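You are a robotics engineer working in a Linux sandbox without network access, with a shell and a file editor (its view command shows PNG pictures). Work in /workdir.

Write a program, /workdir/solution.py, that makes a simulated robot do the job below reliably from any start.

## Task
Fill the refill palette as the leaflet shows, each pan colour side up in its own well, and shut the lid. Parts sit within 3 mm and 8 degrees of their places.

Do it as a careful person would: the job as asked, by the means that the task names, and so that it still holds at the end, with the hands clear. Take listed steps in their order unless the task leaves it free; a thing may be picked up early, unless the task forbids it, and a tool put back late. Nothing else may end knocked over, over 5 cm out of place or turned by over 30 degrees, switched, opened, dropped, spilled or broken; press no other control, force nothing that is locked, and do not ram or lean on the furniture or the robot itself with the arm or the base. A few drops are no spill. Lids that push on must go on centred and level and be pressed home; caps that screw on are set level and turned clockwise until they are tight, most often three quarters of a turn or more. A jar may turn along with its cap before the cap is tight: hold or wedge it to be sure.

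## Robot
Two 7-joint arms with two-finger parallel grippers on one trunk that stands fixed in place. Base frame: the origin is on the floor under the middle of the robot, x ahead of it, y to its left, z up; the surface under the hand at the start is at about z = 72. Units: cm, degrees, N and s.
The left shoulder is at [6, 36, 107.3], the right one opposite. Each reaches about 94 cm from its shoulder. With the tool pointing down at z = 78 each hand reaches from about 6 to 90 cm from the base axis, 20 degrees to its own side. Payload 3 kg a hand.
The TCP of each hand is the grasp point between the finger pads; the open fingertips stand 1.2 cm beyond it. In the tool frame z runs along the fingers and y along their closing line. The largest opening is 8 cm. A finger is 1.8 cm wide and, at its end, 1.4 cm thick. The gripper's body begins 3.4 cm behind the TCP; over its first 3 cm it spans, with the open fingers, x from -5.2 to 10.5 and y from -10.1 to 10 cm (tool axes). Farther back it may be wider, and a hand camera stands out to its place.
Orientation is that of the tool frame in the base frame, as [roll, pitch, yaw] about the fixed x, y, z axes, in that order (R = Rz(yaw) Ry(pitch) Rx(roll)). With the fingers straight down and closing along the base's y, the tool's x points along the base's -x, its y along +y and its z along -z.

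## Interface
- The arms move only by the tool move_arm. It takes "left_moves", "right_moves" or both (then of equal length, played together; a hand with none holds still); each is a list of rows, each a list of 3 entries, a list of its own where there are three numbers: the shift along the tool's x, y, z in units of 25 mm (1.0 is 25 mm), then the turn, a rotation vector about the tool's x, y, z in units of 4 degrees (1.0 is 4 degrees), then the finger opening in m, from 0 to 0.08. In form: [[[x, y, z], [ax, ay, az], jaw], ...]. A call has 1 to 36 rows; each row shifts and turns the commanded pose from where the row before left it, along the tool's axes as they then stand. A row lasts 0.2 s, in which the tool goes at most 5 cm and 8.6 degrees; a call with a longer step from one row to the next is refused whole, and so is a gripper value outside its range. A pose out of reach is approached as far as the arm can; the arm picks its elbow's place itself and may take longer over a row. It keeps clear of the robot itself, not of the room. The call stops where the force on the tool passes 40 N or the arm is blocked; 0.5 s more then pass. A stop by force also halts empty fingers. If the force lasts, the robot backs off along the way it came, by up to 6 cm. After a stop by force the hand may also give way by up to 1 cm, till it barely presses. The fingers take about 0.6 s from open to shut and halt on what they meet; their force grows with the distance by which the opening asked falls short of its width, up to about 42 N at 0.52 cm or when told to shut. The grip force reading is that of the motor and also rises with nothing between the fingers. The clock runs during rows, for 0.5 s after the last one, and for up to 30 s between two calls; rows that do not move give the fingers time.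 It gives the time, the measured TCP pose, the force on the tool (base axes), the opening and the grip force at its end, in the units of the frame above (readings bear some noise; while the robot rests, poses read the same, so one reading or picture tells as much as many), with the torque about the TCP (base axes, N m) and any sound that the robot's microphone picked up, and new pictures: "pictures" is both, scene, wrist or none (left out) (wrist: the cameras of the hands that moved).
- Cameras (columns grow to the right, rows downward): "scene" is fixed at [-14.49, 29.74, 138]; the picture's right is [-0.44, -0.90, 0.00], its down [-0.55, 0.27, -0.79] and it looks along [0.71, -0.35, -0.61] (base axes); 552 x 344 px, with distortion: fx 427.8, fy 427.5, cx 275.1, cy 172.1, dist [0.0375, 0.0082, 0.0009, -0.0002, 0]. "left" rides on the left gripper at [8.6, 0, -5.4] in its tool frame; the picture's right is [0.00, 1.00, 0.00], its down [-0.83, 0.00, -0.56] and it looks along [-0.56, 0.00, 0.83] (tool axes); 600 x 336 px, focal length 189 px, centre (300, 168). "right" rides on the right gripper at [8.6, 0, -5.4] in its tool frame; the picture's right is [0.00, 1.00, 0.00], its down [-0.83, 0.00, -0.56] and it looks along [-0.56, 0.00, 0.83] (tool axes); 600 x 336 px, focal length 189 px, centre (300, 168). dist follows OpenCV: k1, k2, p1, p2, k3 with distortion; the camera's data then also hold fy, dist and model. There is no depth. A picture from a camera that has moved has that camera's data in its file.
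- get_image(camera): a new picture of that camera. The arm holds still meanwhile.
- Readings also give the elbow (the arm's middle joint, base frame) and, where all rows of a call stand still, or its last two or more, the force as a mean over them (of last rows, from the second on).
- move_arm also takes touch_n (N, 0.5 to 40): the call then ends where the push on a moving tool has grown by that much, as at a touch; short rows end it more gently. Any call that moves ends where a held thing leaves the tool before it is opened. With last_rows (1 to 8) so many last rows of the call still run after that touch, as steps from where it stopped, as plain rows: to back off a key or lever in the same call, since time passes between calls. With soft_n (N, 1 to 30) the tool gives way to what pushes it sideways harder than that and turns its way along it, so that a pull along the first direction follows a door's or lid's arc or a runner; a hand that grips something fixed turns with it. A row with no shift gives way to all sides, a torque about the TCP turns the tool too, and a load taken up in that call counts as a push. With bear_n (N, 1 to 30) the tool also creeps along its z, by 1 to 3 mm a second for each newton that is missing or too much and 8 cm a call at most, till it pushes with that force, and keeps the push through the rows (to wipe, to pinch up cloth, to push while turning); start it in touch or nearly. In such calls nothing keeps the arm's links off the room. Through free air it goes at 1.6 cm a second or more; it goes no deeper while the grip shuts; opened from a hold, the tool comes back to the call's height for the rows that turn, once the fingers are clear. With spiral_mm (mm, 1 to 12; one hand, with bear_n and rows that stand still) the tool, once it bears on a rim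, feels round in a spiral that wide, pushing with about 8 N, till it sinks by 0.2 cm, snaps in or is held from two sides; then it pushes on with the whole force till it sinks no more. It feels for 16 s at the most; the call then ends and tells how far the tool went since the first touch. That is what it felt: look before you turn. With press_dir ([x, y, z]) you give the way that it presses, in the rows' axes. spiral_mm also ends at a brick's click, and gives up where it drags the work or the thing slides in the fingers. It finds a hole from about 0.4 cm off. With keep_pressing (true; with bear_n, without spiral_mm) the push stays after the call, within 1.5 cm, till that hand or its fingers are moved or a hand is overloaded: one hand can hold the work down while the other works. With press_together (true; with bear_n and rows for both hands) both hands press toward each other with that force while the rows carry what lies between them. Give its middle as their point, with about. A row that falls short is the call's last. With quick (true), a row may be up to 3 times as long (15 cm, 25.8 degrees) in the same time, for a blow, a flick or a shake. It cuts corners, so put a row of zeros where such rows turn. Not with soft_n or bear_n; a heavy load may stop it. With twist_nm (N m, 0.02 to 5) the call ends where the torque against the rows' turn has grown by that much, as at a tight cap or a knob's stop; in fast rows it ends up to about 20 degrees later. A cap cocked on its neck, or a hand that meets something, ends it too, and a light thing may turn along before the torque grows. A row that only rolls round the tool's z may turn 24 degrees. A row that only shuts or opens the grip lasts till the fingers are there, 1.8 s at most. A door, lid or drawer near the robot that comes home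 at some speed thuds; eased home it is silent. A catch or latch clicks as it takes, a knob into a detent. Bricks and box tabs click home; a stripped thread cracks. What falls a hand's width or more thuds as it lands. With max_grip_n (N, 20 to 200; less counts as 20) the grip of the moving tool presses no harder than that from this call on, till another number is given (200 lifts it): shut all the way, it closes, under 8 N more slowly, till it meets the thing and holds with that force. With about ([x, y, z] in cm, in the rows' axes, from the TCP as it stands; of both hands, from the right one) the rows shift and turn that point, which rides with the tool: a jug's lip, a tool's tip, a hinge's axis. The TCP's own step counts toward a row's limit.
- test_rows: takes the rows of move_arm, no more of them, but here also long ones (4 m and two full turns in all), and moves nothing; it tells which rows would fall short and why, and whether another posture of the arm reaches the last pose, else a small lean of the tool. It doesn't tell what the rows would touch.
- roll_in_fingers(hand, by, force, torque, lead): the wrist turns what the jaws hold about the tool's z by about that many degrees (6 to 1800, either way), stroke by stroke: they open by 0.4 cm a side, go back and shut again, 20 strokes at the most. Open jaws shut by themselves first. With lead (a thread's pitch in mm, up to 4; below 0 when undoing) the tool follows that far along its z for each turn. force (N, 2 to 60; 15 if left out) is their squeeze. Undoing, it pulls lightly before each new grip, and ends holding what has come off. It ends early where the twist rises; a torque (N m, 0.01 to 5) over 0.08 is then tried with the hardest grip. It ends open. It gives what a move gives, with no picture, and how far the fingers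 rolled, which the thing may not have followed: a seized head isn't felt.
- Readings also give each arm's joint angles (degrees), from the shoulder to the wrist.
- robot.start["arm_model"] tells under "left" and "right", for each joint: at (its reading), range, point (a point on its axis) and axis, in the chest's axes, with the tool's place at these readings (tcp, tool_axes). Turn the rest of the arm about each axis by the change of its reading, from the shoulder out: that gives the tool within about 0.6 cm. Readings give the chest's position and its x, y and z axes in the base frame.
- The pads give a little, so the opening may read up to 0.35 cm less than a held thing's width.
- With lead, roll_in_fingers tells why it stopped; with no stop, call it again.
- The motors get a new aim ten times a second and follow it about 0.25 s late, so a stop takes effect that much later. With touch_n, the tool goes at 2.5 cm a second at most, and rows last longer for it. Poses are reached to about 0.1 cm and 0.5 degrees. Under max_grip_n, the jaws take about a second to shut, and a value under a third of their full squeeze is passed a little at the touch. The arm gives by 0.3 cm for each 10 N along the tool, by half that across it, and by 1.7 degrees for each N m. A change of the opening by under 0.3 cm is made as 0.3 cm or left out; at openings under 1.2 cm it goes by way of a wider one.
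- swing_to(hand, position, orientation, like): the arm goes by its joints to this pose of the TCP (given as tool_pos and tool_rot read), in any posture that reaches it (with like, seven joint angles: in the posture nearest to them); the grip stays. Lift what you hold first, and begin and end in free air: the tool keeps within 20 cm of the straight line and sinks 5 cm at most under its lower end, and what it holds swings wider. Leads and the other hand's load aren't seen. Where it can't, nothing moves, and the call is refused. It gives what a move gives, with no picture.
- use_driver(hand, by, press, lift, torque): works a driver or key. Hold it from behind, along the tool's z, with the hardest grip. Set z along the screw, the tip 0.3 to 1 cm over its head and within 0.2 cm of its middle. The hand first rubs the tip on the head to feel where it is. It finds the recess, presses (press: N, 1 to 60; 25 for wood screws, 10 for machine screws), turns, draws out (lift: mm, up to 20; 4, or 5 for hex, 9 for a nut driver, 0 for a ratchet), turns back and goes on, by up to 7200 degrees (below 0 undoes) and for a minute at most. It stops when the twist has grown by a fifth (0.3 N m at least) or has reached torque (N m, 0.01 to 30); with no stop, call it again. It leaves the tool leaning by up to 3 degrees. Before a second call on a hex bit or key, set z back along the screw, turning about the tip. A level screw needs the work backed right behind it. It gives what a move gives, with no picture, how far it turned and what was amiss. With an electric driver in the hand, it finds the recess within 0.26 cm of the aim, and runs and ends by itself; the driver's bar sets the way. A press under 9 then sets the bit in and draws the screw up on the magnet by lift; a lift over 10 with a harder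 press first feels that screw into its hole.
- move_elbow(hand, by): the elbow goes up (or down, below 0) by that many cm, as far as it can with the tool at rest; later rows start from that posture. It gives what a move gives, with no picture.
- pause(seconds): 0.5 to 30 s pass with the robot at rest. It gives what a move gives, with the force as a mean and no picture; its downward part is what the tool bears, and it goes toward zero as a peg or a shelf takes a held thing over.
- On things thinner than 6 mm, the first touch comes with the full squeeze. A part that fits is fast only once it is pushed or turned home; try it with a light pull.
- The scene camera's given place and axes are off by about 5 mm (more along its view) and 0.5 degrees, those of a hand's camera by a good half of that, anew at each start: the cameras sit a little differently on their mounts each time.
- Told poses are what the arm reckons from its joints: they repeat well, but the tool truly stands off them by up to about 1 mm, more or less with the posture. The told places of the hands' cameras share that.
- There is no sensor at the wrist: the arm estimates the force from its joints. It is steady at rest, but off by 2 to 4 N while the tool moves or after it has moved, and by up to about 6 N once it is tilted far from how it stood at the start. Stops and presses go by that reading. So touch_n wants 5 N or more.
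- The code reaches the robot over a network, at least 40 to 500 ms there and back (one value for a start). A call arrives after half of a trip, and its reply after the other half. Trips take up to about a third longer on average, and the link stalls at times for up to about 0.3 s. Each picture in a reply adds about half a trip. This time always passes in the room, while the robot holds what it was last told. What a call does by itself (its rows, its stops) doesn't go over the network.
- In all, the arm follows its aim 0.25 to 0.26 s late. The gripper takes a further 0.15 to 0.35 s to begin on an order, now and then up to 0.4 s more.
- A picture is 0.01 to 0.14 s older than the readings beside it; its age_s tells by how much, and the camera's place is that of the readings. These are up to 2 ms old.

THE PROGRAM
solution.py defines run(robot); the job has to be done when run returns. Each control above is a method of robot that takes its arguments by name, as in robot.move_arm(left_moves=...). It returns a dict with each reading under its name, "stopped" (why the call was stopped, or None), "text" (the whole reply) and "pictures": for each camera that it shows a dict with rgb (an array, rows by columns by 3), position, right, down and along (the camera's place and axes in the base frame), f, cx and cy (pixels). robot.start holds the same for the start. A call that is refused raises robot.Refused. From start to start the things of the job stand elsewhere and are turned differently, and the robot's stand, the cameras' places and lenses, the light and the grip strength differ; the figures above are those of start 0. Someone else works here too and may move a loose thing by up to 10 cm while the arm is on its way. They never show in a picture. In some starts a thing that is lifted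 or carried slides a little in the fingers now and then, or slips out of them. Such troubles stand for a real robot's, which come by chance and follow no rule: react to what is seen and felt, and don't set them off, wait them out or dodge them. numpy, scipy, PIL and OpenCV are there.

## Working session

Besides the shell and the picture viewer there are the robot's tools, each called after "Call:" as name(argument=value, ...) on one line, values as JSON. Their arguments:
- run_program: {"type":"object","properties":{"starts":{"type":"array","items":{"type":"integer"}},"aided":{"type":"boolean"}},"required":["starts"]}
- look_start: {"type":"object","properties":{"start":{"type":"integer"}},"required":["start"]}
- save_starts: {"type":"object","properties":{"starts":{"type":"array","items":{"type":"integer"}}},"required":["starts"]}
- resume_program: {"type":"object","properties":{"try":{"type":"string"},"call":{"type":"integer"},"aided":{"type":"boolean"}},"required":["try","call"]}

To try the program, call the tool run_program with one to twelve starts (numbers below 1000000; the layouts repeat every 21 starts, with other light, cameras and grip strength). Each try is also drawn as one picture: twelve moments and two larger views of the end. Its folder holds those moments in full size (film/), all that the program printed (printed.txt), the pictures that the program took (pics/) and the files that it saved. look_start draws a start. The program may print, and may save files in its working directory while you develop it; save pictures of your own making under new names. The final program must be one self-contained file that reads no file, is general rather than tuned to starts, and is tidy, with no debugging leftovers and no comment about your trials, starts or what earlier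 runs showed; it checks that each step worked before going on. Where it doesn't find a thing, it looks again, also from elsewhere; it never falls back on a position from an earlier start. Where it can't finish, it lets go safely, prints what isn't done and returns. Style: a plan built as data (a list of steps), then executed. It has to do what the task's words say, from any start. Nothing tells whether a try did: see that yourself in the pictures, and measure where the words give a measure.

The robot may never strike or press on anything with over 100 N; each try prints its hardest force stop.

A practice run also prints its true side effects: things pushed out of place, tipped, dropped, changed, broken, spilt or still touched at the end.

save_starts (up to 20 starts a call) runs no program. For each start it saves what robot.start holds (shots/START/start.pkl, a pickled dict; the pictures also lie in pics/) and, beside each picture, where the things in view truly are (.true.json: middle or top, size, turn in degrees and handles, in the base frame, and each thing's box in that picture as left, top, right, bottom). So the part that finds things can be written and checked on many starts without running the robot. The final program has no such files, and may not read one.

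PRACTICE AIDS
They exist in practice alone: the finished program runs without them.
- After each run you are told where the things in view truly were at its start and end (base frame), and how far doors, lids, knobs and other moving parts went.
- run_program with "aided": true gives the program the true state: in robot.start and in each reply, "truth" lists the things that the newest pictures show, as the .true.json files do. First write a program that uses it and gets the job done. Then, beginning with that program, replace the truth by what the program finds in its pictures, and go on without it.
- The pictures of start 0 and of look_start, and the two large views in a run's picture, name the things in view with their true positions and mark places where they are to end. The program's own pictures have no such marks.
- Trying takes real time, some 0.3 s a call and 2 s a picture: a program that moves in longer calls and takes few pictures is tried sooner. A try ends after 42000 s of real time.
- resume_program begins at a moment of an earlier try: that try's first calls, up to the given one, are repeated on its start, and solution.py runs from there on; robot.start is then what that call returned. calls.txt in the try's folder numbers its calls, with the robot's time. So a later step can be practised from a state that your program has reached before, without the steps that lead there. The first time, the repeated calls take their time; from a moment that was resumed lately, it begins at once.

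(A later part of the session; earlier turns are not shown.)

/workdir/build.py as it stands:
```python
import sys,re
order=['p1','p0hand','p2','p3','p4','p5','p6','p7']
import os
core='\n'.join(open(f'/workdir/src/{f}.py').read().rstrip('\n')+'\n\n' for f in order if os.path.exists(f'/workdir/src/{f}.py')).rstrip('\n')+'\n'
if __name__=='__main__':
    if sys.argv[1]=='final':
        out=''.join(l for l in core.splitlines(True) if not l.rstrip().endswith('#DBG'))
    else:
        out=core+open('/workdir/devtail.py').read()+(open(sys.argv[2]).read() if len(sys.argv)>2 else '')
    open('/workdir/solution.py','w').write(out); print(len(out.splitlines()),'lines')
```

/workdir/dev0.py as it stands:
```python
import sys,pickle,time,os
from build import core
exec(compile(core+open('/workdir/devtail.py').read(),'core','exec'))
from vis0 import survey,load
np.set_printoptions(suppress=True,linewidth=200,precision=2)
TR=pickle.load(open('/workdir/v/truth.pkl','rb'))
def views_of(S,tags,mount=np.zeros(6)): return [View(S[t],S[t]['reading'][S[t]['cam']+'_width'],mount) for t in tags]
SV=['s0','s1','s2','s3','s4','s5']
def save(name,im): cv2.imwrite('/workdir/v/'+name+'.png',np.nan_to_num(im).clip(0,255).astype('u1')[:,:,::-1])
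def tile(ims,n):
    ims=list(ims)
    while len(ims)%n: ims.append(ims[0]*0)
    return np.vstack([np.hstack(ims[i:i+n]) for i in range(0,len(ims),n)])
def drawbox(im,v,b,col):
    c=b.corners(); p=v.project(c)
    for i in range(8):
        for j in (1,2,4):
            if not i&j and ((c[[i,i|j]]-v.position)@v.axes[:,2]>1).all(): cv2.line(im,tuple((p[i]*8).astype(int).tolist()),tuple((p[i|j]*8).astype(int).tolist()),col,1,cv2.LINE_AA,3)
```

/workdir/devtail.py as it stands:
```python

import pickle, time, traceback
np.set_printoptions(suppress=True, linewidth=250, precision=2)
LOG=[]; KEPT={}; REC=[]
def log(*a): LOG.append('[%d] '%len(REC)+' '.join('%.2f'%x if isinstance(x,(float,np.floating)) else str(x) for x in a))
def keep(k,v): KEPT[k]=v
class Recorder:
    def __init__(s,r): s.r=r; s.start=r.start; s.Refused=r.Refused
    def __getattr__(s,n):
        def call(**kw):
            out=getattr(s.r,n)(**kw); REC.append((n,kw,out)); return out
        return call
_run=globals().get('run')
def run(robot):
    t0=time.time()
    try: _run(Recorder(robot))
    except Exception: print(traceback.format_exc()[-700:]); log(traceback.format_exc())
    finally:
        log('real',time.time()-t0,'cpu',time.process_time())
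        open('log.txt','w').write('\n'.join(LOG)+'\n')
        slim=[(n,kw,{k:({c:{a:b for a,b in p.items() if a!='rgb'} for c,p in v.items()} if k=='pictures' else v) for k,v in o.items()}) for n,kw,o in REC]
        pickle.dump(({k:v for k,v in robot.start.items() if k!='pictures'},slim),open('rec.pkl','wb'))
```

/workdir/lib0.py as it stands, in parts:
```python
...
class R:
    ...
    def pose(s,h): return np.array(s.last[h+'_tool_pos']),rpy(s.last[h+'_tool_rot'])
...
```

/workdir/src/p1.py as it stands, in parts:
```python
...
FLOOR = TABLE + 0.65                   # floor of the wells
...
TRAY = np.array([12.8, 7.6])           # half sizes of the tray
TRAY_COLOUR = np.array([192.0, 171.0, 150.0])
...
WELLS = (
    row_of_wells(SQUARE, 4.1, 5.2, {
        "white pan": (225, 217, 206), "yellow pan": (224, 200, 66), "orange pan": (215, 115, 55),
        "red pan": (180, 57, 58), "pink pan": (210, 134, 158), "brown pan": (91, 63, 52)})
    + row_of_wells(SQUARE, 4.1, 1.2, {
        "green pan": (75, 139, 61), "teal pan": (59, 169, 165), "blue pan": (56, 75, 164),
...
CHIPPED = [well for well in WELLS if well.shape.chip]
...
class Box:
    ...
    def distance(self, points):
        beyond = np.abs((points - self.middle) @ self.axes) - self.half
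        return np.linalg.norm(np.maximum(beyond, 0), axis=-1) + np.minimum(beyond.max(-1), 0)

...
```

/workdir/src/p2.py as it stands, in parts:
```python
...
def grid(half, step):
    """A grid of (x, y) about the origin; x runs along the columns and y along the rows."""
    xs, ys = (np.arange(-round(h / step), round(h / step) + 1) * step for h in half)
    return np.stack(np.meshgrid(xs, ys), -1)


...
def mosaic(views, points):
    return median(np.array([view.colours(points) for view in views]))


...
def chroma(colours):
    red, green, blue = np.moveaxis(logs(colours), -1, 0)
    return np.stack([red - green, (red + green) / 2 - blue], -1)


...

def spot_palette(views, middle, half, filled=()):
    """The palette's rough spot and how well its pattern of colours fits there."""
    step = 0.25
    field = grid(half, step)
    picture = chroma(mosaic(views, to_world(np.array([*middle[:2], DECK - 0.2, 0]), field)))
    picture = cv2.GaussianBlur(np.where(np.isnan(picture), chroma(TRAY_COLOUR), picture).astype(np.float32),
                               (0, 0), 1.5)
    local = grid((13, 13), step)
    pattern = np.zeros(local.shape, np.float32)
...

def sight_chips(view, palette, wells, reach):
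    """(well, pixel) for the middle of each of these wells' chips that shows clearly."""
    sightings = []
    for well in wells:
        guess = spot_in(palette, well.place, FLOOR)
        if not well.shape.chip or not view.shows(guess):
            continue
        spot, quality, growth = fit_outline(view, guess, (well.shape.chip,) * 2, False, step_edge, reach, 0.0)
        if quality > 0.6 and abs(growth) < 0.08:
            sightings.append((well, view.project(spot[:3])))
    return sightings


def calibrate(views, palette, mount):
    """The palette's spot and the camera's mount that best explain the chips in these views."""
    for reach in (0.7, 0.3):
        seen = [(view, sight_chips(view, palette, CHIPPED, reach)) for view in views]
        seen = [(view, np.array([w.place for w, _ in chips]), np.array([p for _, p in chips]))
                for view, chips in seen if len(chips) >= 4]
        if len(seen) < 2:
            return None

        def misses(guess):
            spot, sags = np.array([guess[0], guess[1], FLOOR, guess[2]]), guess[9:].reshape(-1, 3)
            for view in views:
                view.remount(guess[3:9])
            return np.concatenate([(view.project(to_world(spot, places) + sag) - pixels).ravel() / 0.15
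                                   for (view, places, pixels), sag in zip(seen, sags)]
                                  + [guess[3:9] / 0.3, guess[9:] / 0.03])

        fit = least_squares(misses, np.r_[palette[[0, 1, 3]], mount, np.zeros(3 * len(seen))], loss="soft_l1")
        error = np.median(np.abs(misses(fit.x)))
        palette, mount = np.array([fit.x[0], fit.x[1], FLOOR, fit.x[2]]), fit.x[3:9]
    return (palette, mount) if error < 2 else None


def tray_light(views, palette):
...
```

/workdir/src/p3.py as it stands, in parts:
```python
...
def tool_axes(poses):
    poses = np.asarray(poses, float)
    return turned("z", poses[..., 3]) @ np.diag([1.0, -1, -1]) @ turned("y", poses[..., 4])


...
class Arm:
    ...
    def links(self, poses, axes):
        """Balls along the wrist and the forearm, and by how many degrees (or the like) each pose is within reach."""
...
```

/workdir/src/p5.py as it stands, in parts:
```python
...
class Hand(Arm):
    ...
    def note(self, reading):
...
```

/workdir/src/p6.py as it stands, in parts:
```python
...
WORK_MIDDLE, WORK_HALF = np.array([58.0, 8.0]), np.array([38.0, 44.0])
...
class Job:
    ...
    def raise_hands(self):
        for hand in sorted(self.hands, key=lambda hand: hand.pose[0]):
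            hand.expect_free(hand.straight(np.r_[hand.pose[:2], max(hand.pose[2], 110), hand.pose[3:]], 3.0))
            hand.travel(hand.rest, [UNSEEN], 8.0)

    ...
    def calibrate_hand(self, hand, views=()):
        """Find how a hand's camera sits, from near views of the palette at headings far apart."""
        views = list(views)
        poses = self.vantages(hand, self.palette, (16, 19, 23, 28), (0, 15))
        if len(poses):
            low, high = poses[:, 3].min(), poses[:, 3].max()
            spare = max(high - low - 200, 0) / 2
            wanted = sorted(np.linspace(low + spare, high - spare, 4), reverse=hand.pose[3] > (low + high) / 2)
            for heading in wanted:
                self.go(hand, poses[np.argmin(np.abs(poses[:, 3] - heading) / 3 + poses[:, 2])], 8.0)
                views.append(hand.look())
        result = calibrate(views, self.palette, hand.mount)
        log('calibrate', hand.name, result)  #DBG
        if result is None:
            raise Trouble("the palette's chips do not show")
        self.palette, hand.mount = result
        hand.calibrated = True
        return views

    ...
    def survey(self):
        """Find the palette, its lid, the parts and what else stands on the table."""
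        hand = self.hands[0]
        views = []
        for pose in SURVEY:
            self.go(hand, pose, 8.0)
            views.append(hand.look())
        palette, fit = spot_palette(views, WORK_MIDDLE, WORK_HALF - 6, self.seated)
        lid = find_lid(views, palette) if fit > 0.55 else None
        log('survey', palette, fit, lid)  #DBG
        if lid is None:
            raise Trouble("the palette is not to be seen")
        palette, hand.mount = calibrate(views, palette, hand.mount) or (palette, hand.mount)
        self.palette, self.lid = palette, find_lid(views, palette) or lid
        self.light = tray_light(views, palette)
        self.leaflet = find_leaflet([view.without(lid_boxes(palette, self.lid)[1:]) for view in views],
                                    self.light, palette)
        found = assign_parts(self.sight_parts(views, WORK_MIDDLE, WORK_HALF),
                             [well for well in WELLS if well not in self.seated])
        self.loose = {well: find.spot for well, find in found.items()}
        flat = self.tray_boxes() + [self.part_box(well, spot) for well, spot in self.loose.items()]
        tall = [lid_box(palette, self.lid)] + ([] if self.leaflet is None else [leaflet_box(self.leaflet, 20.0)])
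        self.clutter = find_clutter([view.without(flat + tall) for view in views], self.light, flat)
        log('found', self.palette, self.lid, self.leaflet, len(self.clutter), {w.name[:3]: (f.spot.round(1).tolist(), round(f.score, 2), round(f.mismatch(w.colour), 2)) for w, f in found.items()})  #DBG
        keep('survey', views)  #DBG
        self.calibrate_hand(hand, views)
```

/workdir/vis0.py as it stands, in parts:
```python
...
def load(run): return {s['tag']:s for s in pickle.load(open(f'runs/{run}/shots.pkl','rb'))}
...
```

```bash
cd /workdir && cut -c1-260 runs/008_start0/log.txt | grep -v '^\S* way' | head -50; tail -1 runs/008_start7/log.txt; ls runs/008_start0 runs/008_start0/pics | head -40 | tr '\n' ' '
cat >> dev0.py <<'E'
import glob,json
from PIL import Image
def record(run):
    """start, calls with pictures restored"""
    st,calls=pickle.load(open(f'/workdir/runs/{run}/rec.pkl','rb'))
    files=sorted(f for f in glob.glob(f'/workdir/runs/{run}/pics/*.png') if not os.path.basename(f).startswith('000'))
    i=0
    for n,kw,o in calls:
        for c,p in (o.get('pictures') or {}).items():
            p['rgb']=np.array(Image.open(files[i]).convert('RGB')); p['file']=files[i]; i+=1
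    return st,calls
class Replay:
    class Refused(Exception): pass
    def __init__(s,run): s.start,s.calls=record(run); s.i=0
    def __getattr__(s,n):
        def call(**kw):
            m,k,o=s.calls[s.i]; assert m==n,(s.i,m,n); s.i+=1; return o
        return call
E
```

```text
[1] play left 4 [ 48.79  16.9  109.95 180.     0.  ] err [ 0.02 -0.01 -0.05  0.    0.  ] 7.99 [0.7, 0.7, -0.2] None t 1.50 [17.9, -14.9, 5.7, 130.7, 1.6, 64.2, 22.8]
[2] play left 7 [ 33.97  34.97 114.01 180.    -0.1 ] err [-0.03 -0.03  0.01 -0.   -0.1 ] 7.99 [1.4, -1.5, -1.8] None t 3.90 [10.1, -52.9, -5.9, 152.3, -4.8, 80.4, 7.3]
[3] play right 4 [ 61.82 -29.02 109.94 180.     0.  ] err [-0.03 -0.04 -0.06  0.    0.  ] 7.99 [-0.2, -0.1, -0.4] None t 5.70 [5.1, 1.3, 2.0, 112.6, 0.0, 66.0, 7.1]
[4] play right 8 [ 34.01 -34.94 113.99 180.    -0.1 ] err [ 0.01  0.06 -0.01  0.   -0.1 ] 7.99 [0.3, -0.8, 1.3] None t 8.30 [3.2, -52.5, -0.8, 152.3, -0.6, 80.1, 2.9]
[5] play left 7 [ 37.97  20.05 101.94 180.03  19.9 ] err [-0.03  0.05 -0.06  0.03 -0.1 ] 7.99 [0.4, 1.3, -1.1] None t 10.60 [18.9, -18.5, 3.8, 144.0, 8.9, 73.2, 18.3]
[7] play left 8 [ 37.93  -4.03 102.06 180.07  20.2 ] err [-0.07 -0.03  0.06  0.07  0.2 ] 7.99 [2.0, 0.7, -0.6] None t 13.80 [29.5, 4.9, 17.3, 118.8, 14.0, 70.9, 40.7]
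[9] play left 7 [ 56.03  -3.89 101.99 159.9   19.8 ] err [ 0.03  0.11 -0.01 -0.1  -0.2 ] 7.99 [-0.5, -0.3, 0.0] None t 16.90 [26.4, 32.0, 13.8, 79.1, -0.8, 88.5, 19.5]
[11] play left 10 [ 57.98  15.92 102.07 100.15  15.2 ] err [-0.02 -0.08  0.07  0.15  0.2 ] 7.99 [1.9, -1.7, -0.3] None t 20.50 [11.7, 9.6, 13.8, 112.8, -15.6, 67.7, -47.2]
[13] play left 16 [ 72.06  26.   102.06   9.95  32.2 ] err [ 0.06  0.    0.06 -0.05  0.2 ] 7.99 [-1.4, -1.0, -2.3] None t 25.40 [-4.5, 14.1, 12.8, 118.3, -36.4, 20.5, -131.7]
[15] play left 9 [ 82.     5.93 101.91 -14.94  31.7 ] err [ 0.   -0.07 -0.09  0.06 -0.3 ] 7.99 [0.3, 0.6, -1.6] None t 28.80 [4.7, 40.6, 22.2, 80.4, -31.1, 32.2, -154.8]
[17] play left 8 [ 75.92 -11.96 102.14 -30.05  32.2 ] err [-0.08  0.04  0.14 -0.05  0.2 ] 7.99 [0.0, 1.5, -2.3] None t 32.10 [16.6, 48.2, 26.9, 69.1, -33.5, 36.7, -158.5]
[18] survey [ 53.25  -4.75  72.65 108.  ] 0.79 112.13
[18] found [ 53.25  -4.75  72.65 108.  ] 112.13 [  45.5   -26.75   72.   -175.45] 123 {'whi': ([70.6, 9.6, 73.0, 60.0], 0.51, 0.09), 'yel': ([76.3, 5.8, 73.0, 70.0], 0.27, 0.33), 'ora': ([35.4, -14.2, 73.0, 60.0], 0.28, 0.09), 'red': ([87.2, 14.3, 73.0, 20.0],
[19] play left 12 [51.58 -5.19 81.68 15.   -0.1 ] err [-0.01  0.01 -0.02 -0.   -0.1 ] 7.99 [1.8, -1.0, -0.1] None t 46.70 [21.0, 35.3, 21.4, 111.8, -20.7, 36.8, -109.4]
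[21] play left 10 [52.79 -6.43 81.65 74.9  -0.1 ] err [-0.01 -0.02 -0.05 -0.1  -0.1 ] 7.99 [-0.1, 1.5, -1.8] None t 50.50 [31.9, 35.8, 10.6, 108.3, -10.2, 36.8, -56.3]
[23] play left 14 [ 56.71  -6.73  80.94 150.03  15.  ] err [-0.01  0.02 -0.    0.03 -0.  ] 7.99 [2.4, 0.4, -1.2] None t 55.00 [41.0, 47.6, -1.8, 84.0, 4.3, 63.3, 7.1]
[25] play left 9 [ 56.79  -2.83  81.04 210.03  14.9 ] err [ 0.07 -0.08  0.1   0.03 -0.1 ] 7.99 [0.7, 0.7, -1.4] None t 58.40 [41.9, 39.9, -8.1, 99.8, 24.9, 49.6, 47.7]
[26] calibrate left (array([ 53.12,  -4.41,  72.65, 106.12]), array([ 0.07, -0.36,  0.3 ,  0.06,  0.28,  0.2 ]))
[27] play left 16 [ 34.01  35.11 113.96 180.2    0.1 ] err [ 0.01  0.11 -0.04  0.2   0.1 ] 7.99 [2.5, -0.3, -1.4] None t 63.80 [29.1, -56.1, -19.9, 151.6, -16.3, 83.3, 19.9]
[28] play right 15 [ 56.59  -6.35  80.97 149.9   15.  ] err [ 0.    0.06  0.03 -0.1  -0.  ] 7.99 [-1.5, -0.7, 0.7] None t 67.80 [13.6, 34.0, 14.7, 112.3, 6.3, 43.1, 51.7]
[30] play right 10 [ 56.56  -2.44  80.98 210.02  15.  ] err [-0.03 -0.03  0.04  0.02  0.  ] 7.99 [-0.1, -2.4, 0.0] None t 71.30 [16.2, 40.5, 19.1, 100.2, -13.6, 57.0, 11.6]
[32] play right 11 [ 52.07  -0.54  80.96 285.25  15.3 ] err [-0.01  0.    0.02  0.25  0.3 ] 7.99 [0.3, -0.3, 0.3] None t 75.30 [16.5, 35.2, 24.9, 112.6, -39.3, 48.3, -37.1]
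[34] play right 12 [ 51.5   -3.98  81.67 344.8   -0.3 ] err [ 0.04 -0.01 -0.03 -0.2  -0.3 ] 7.99 [-1.0, 0.7, -0.2] None t 79.30 [-8.8, 35.4, 42.2, 123.1, -40.3, 36.2, -102.8]
[35] calibrate right (array([ 53.05,  -4.35,  72.65, 106.18]), array([-0.16, -0.15,  0.44, -0.08, -0.33, -0.04]))
[35] real 54.46 cpu 12.09
[35] real 50.39 cpu 12.45
runs/008_start0: calls.txt film film.png log.txt pics printed.txt rec.pkl solution.py world.pkl  runs/008_start0/pics: 000_left.json 000_left.png 000_right.json 000_right.png 000_scene.json 000_scene.png 007_left.json 007_left.png 010_left.json 010_left.png 013_left.json 013_left.png 015_left.json 015_left.png 018_left.json 018_left.png 020_left.json 020_left.png 023_left.json 023_left.png 026_left.json 026_left.png 028_left.json 028_left.png 031_left.json 031_left.png 033_left.json 033_left.png 
```

```bash
cd /workdir && python - <<'E'
s=open('src/p2.py').read()
i=s.index('def spot_palette'); j=s.index('def sight_chips')
s=s[:i]+'''def spot_palette(views, middle, half, yaws, filled):
    """The palette's rough spot within `half` of `middle`, and how well its pattern of colours fits there."""
    step, border = 0.25, 52
    field = grid(np.add(half, border * step), step) + middle[:2]
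    picture = chroma(mosaic(views, np.dstack([field, np.full(field.shape[:2], FLOOR + len(filled) / len(WELLS))])))
    picture = np.where(np.isnan(picture), chroma(TRAY_COLOUR), picture).astype(np.float32)
    picture = cv2.GaussianBlur(picture, (0, 0), 1.5)
    local = grid((border * step,) * 2, step)
    pattern = np.zeros(local.shape, np.float32)
    for well in CHIPPED:
        size = well.shape.half[0] if well in filled else well.shape.chip
        pattern[np.abs(local - well.place).max(-1) < size] = chroma(np.array(well.colour)) - chroma(TRAY_COLOUR)
    pattern = cv2.GaussianBlur(pattern, (0, 0), 1.5)
    tray = (np.abs(local) < TRAY - 0.7).all(-1).astype(np.float32)
    inner = np.s_[border:-border, border:-border]
    best = None, -np.inf
    for yaw in yaws:
        turn = cv2.getRotationMatrix2D((border, border), -float(yaw), 1)
        mask, wanted = (cv2.warpAffine(image, turn, tray.shape) for image in (tray / tray.sum(), pattern))
        wanted -= (wanted * mask[..., None]).sum((0, 1))
        match = sum(cv2.filter2D(picture[..., k], -1, wanted[..., k] * mask) for k in (0, 1))
        spread = cv2.filter2D((picture ** 2).sum(-1), -1, mask) - (cv2.filter2D(picture, -1, mask) ** 2).sum(-1)
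        score = (match / np.sqrt((np.abs(spread) + 1e-3) * ((wanted ** 2).sum(-1) * mask).sum()))[inner]
        at = np.unravel_index(score.argmax(), score.shape)
        if score[at] > best[1]:
            best = np.array([*field[inner][at], FLOOR, yaw]), float(score[at])
    return best


'''+s[j:]
s=s.replace('''def calibrate(views, palette, mount):
    """The palette's spot and the camera's mount that best explain the chips in these views."""
    for reach in (0.7, 0.3):
        seen = [(view, sight_chips(view, palette, CHIPPED, reach)) for view in views]
''','''def calibrate(views, palette, mount, filled):
    """The palette's spot and the camera's mount that best explain the chips in these views."""
    empty = [well for well in CHIPPED if well not in filled]
    guesses = [spot_palette([view], palette, (1.5, 1.5), palette[3] + np.arange(-3, 4), filled)[0] for view in views]
    for reach in (0.4, 0.2):
        seen = [(view, sight_chips(view, guess, empty, reach)) for view, guess in zip(views, guesses)]
''').replace('''        palette, mount = np.array([fit.x[0], fit.x[1], FLOOR, fit.x[2]]), fit.x[3:9]
''','''        palette, mount = np.array([fit.x[0], fit.x[1], FLOOR, fit.x[2]]), fit.x[3:9]
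        guesses = [palette] * len(views)
        log('cal', [len(s[1]) for s in seen], error, palette, mount, np.abs(fit.x[9:]).max())  #DBG
''')
open('src/p2.py','w').write(s)
s=open('src/p6.py').read()
s=s.replace("spot_palette(views, WORK_MIDDLE, WORK_HALF - 6, self.seated)","spot_palette(views, WORK_MIDDLE, WORK_HALF - 12, range(0, 360, 3), self.seated)").replace("hand.mount) or","hand.mount, self.seated) or").replace("self.palette, hand.mount)\n","self.palette, hand.mount, self.seated)\n")
open('src/p6.py','w').write(s)
E
cat >> dev0.py <<'E'
def fk(model,q):
    P=np.array(model['point'],float); A=np.array(model['axis'],float); tcp=np.array(model['tcp'],float)
    for i in range(7):
        R=Rotation.from_rotvec(A[i]*(q[i]-model['at'][i]),degrees=True).as_matrix()
        P[i+1:]=(P[i+1:]-P[i])@R.T+P[i]; A[i+1:]=A[i+1:]@R.T; tcp=R@(tcp-P[i])+P[i]
    return P,A,tcp
E
cat > t1.py <<'E'
from dev0 import *
ims=[]
for run in ('008_start0','008_start7'):
    r=Replay(run); job=Job(r); job.raise_hands()
    try: job.survey(); job.calibrate_hand(job.hands[1])
    except AssertionError as e: print('diverged',e)
    print('\n'.join(l[:900] for l in LOG if l.split()[1] in('cal','survey','found'))); LOG.clear()
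    V=KEPT['survey']
    for v in V[4:]:
        ims.append(v.rgb)
    H=grid((22,30),.1)+(84,8); h=np.zeros(H.shape[:2])
    for b in job.clutter: h=np.maximum(h,(b.distance(np.dstack([H,h*0+72.5]))<0)*(b.middle[2]+b.half[2]-72))
    im=mosaic(V,np.dstack([H,h*0+72])); im[...,2]=np.where(h>0,h*17,im[...,2]); im[...,0]*=np.where(h>0,.3,1)
    save('b'+run[-1],im)
    dev=[]
    for n,kw,o in r.calls:
        if n=='move_arm':
            hd=job.hands['right_moves' in kw]; hd.note(o); P,A,t=fk(r.start['arm_model'][hd.name],o[hd.name+'_joint angles']); P+=r.start['chest position']
            L,_,sl=hd.links(hd.pose[None],tool_axes(hd.pose[None]))
            dev.append((round(np.linalg.norm(L[0,1]-P[4]),1),round(np.linalg.norm(L[0,3]-(P[4]+8*A[5])),1)))
    print(np.array(dev).T)
save('a',tile(ims,3))
a=cv2.imread('v/a.png'); b=np.hstack([cv2.imread('v/b0.png'),cv2.imread('v/b7.png')]); b=np.pad(b,((0,0),(0,1800-b.shape[1]),(0,0))); cv2.imwrite('v/a.png',np.vstack([a,b]))
E
python t1.py
```

```text
[0] survey [ 53.25  -4.75  72.65 108.  ] 0.72 112.13
[0] cal [4, 5, 8] 0.25 [ 53.16  -4.39  72.65 106.05] [ 0.1  -0.32  0.3   0.06  0.27  0.25] 0.01
[0] cal [4, 6, 10, 4] 0.20 [ 53.16  -4.4   72.65 106.06] [ 0.08 -0.34  0.31  0.03  0.28  0.26] 0.01
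[0] found [ 53.16  -4.4   72.65 106.06] 112.09 [  45.91  -25.9    72.   -175.45] 127 {'whi': ([70.3, 9.6, 73.0, 60.0], 0.61, 0.07), 'yel': ([76.2, 5.6, 73.0, 50.0], 0.41, 0.28), 'ora': ([35.0, -13.6, 73.0, 60.0], 0.33, 0.12), 'red': ([87.4, 14.0, 73.0, 20.0], 0.39, 0.01), 'pin': ([80.4, -7.6, 73.0, 70.0], 0.57, 0.13), 'bro': ([31.8, 2.9, 73.0, 0.0], 0.43, 0.06), 'gre': ([72.8, -16.4, 73.0, 10.0], 0.44, 0.07), 'tea': ([82.3, -0.4, 73.0, 70.0], 0.33, 0.11), 'blu': ([79.9, 11.6, 73.0, 70.0], 0.41, 0.06), 'pur': ([61.8, 14.3, 73.0, 60.0], 0.4, 0.11), 'bla': ([73.3, -10.4, 73.0, 40.0], 0.37, 0.05), 'fir': ([39.2, 18.6, 72.9, 25.0], 0.51, 0.04), 'sec': ([26.5, 8.9, 72.9, 100.0], 0.57, 0.03), 'hig': ([28.4, -4.3, 73.0, 0.0], 0.68, 0.09), 'ros': ([29.5, -17.6, 73.0, 0.0], 0.45, 0.07), 'pea': ([49.3, 15.0, 73.0, 0.0], 0.49, 0.19)}
[0] cal [4, 9, 4, 16, 14, 15, 16] 0.23 [ 53.13  -4.42  72.65 106.14] [ 0.07 -0.36  0.3   0.03  0.28  0.18] 0.02
[0] cal [4, 5, 9, 16, 14, 15, 16] 0.21 [ 53.12  -4.41  72.65 106.11] [ 0.07 -0.36  0.3   0.06  0.27  0.21] 0.02
[0] cal [14, 16, 13, 15] 0.15 [ 53.05  -4.35  72.65 106.19] [-0.16 -0.15  0.44 -0.07 -0.33 -0.04] 0.01
[0] cal [15, 16, 13, 15] 0.15 [ 53.05  -4.35  72.65 106.19] [-0.16 -0.15  0.44 -0.07 -0.33 -0.05] 0.01
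[[0.2 0.8 0.1 0.1 0.2 0.2 0.7 0.3 0.4 2.  2.1 2.1 1.  0.2 0.6 2.8 1.2 1.5 1.7 4.2]
 [0.3 1.1 0.1 0.1 0.3 0.2 0.9 0.4 0.6 2.7 2.9 2.9 1.4 0.2 0.8 3.8 1.6 2.  2.4 5.7]]
[0] survey [ 58.25  14.5   72.65 321.  ] 0.84 111.96
[0] cal [7, 8, 4] 0.27 [ 58.23  14.45  72.65 319.95] [ 0.1   0.03 -0.22 -0.02  0.16  0.11] 0.02
[0] cal [4, 9, 6] 0.15 [ 58.21  14.41  72.65 319.91] [ 0.04  0.03 -0.19 -0.03  0.19  0.11] 0.00
[0] found [ 58.21  14.41  72.65 319.91] 112.16 [  84.21   -3.59   72.   -131.31] 55 {'whi': ([69.1, 25.6, 73.0, 70.0], 0.68, 0.13), 'yel': ([82.2, 31.0, 73.0, 60.0], 0.4, 0.26), 'ora': ([53.8, -6.8, 73.0, 0.0], 0.28, 0.21), 'red': ([89.2, 41.0, 73.0, 0.0], 0.45, 0.13), 'pin': ([82.4, 10.2, 73.0, 60.0], 0.56, 0.17), 'bro': ([66.0, -12.6, 73.0, 0.0], 0.36, 0.05), 'gre': ([74.4, 46.6, 73.0, 60.0], 0.42, 0.05), 'tea': ([79.6, 22.2, 73.0, 0.0], 0.34, 0.21), 'blu': ([80.5, 15.6, 73.0, 0.0], 0.36, 0.14), 'pur': ([77.5, 5.9, 73.0, 60.0], 0.36, 0.12), 'bla': ([72.0, 31.1, 73.0, 80.0], 0.44, 0.08), 'fir': ([39.1, 4.7, 72.9, 145.0], 0.53, 0.02), 'sec': ([45.6, -2.7, 72.9, 30.0], 0.61, 0.02), 'hig': ([37.0, -0.7, 73.0, 0.0], 0.7, 0.09), 'ros': ([69.0, -4.2, 73.0, 0.0], 0.42, 0.07), 'pea': ([46.3, 5.9, 73.0, 0.0], 0.51, 0.12)}
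[0] cal [4, 7, 5, 4, 4, 15, 15, 13, 14] 0.27 [ 58.24  14.47  72.65 319.92] [ 0.1  -0.07 -0.21 -0.13  0.19  0.13] 0.03
[0] cal [9, 7, 15, 15, 14, 14] 0.24 [ 58.24  14.48  72.65 319.82] [ 0.11 -0.07 -0.21 -0.1   0.15  0.21] 0.02
[0] cal [13, 15, 14, 14] 0.25 [ 58.23  14.47  72.65 320.39] [ 0.01  0.43  0.05  0.19  0.24 -0.71] 0.03
[0] cal [13, 14, 14, 14] 0.23 [ 58.23  14.47  72.65 320.41] [ 0.01  0.44  0.05  0.19  0.24 -0.73] 0.03
[[0.4 0.4 0.2 1.1 0.8 0.4 1.1 0.6 1.2 2.9 2.8 3.1 1.  0.7 0.4 1.5 0.7 1.6 2.4 2.7]
 [0.5 0.6 0.2 1.6 1.  0.4 1.6 0.8 1.6 3.9 3.8 4.2 1.4 1.  0.6 2.1 0.9 2.2 3.2 3.7]]
```

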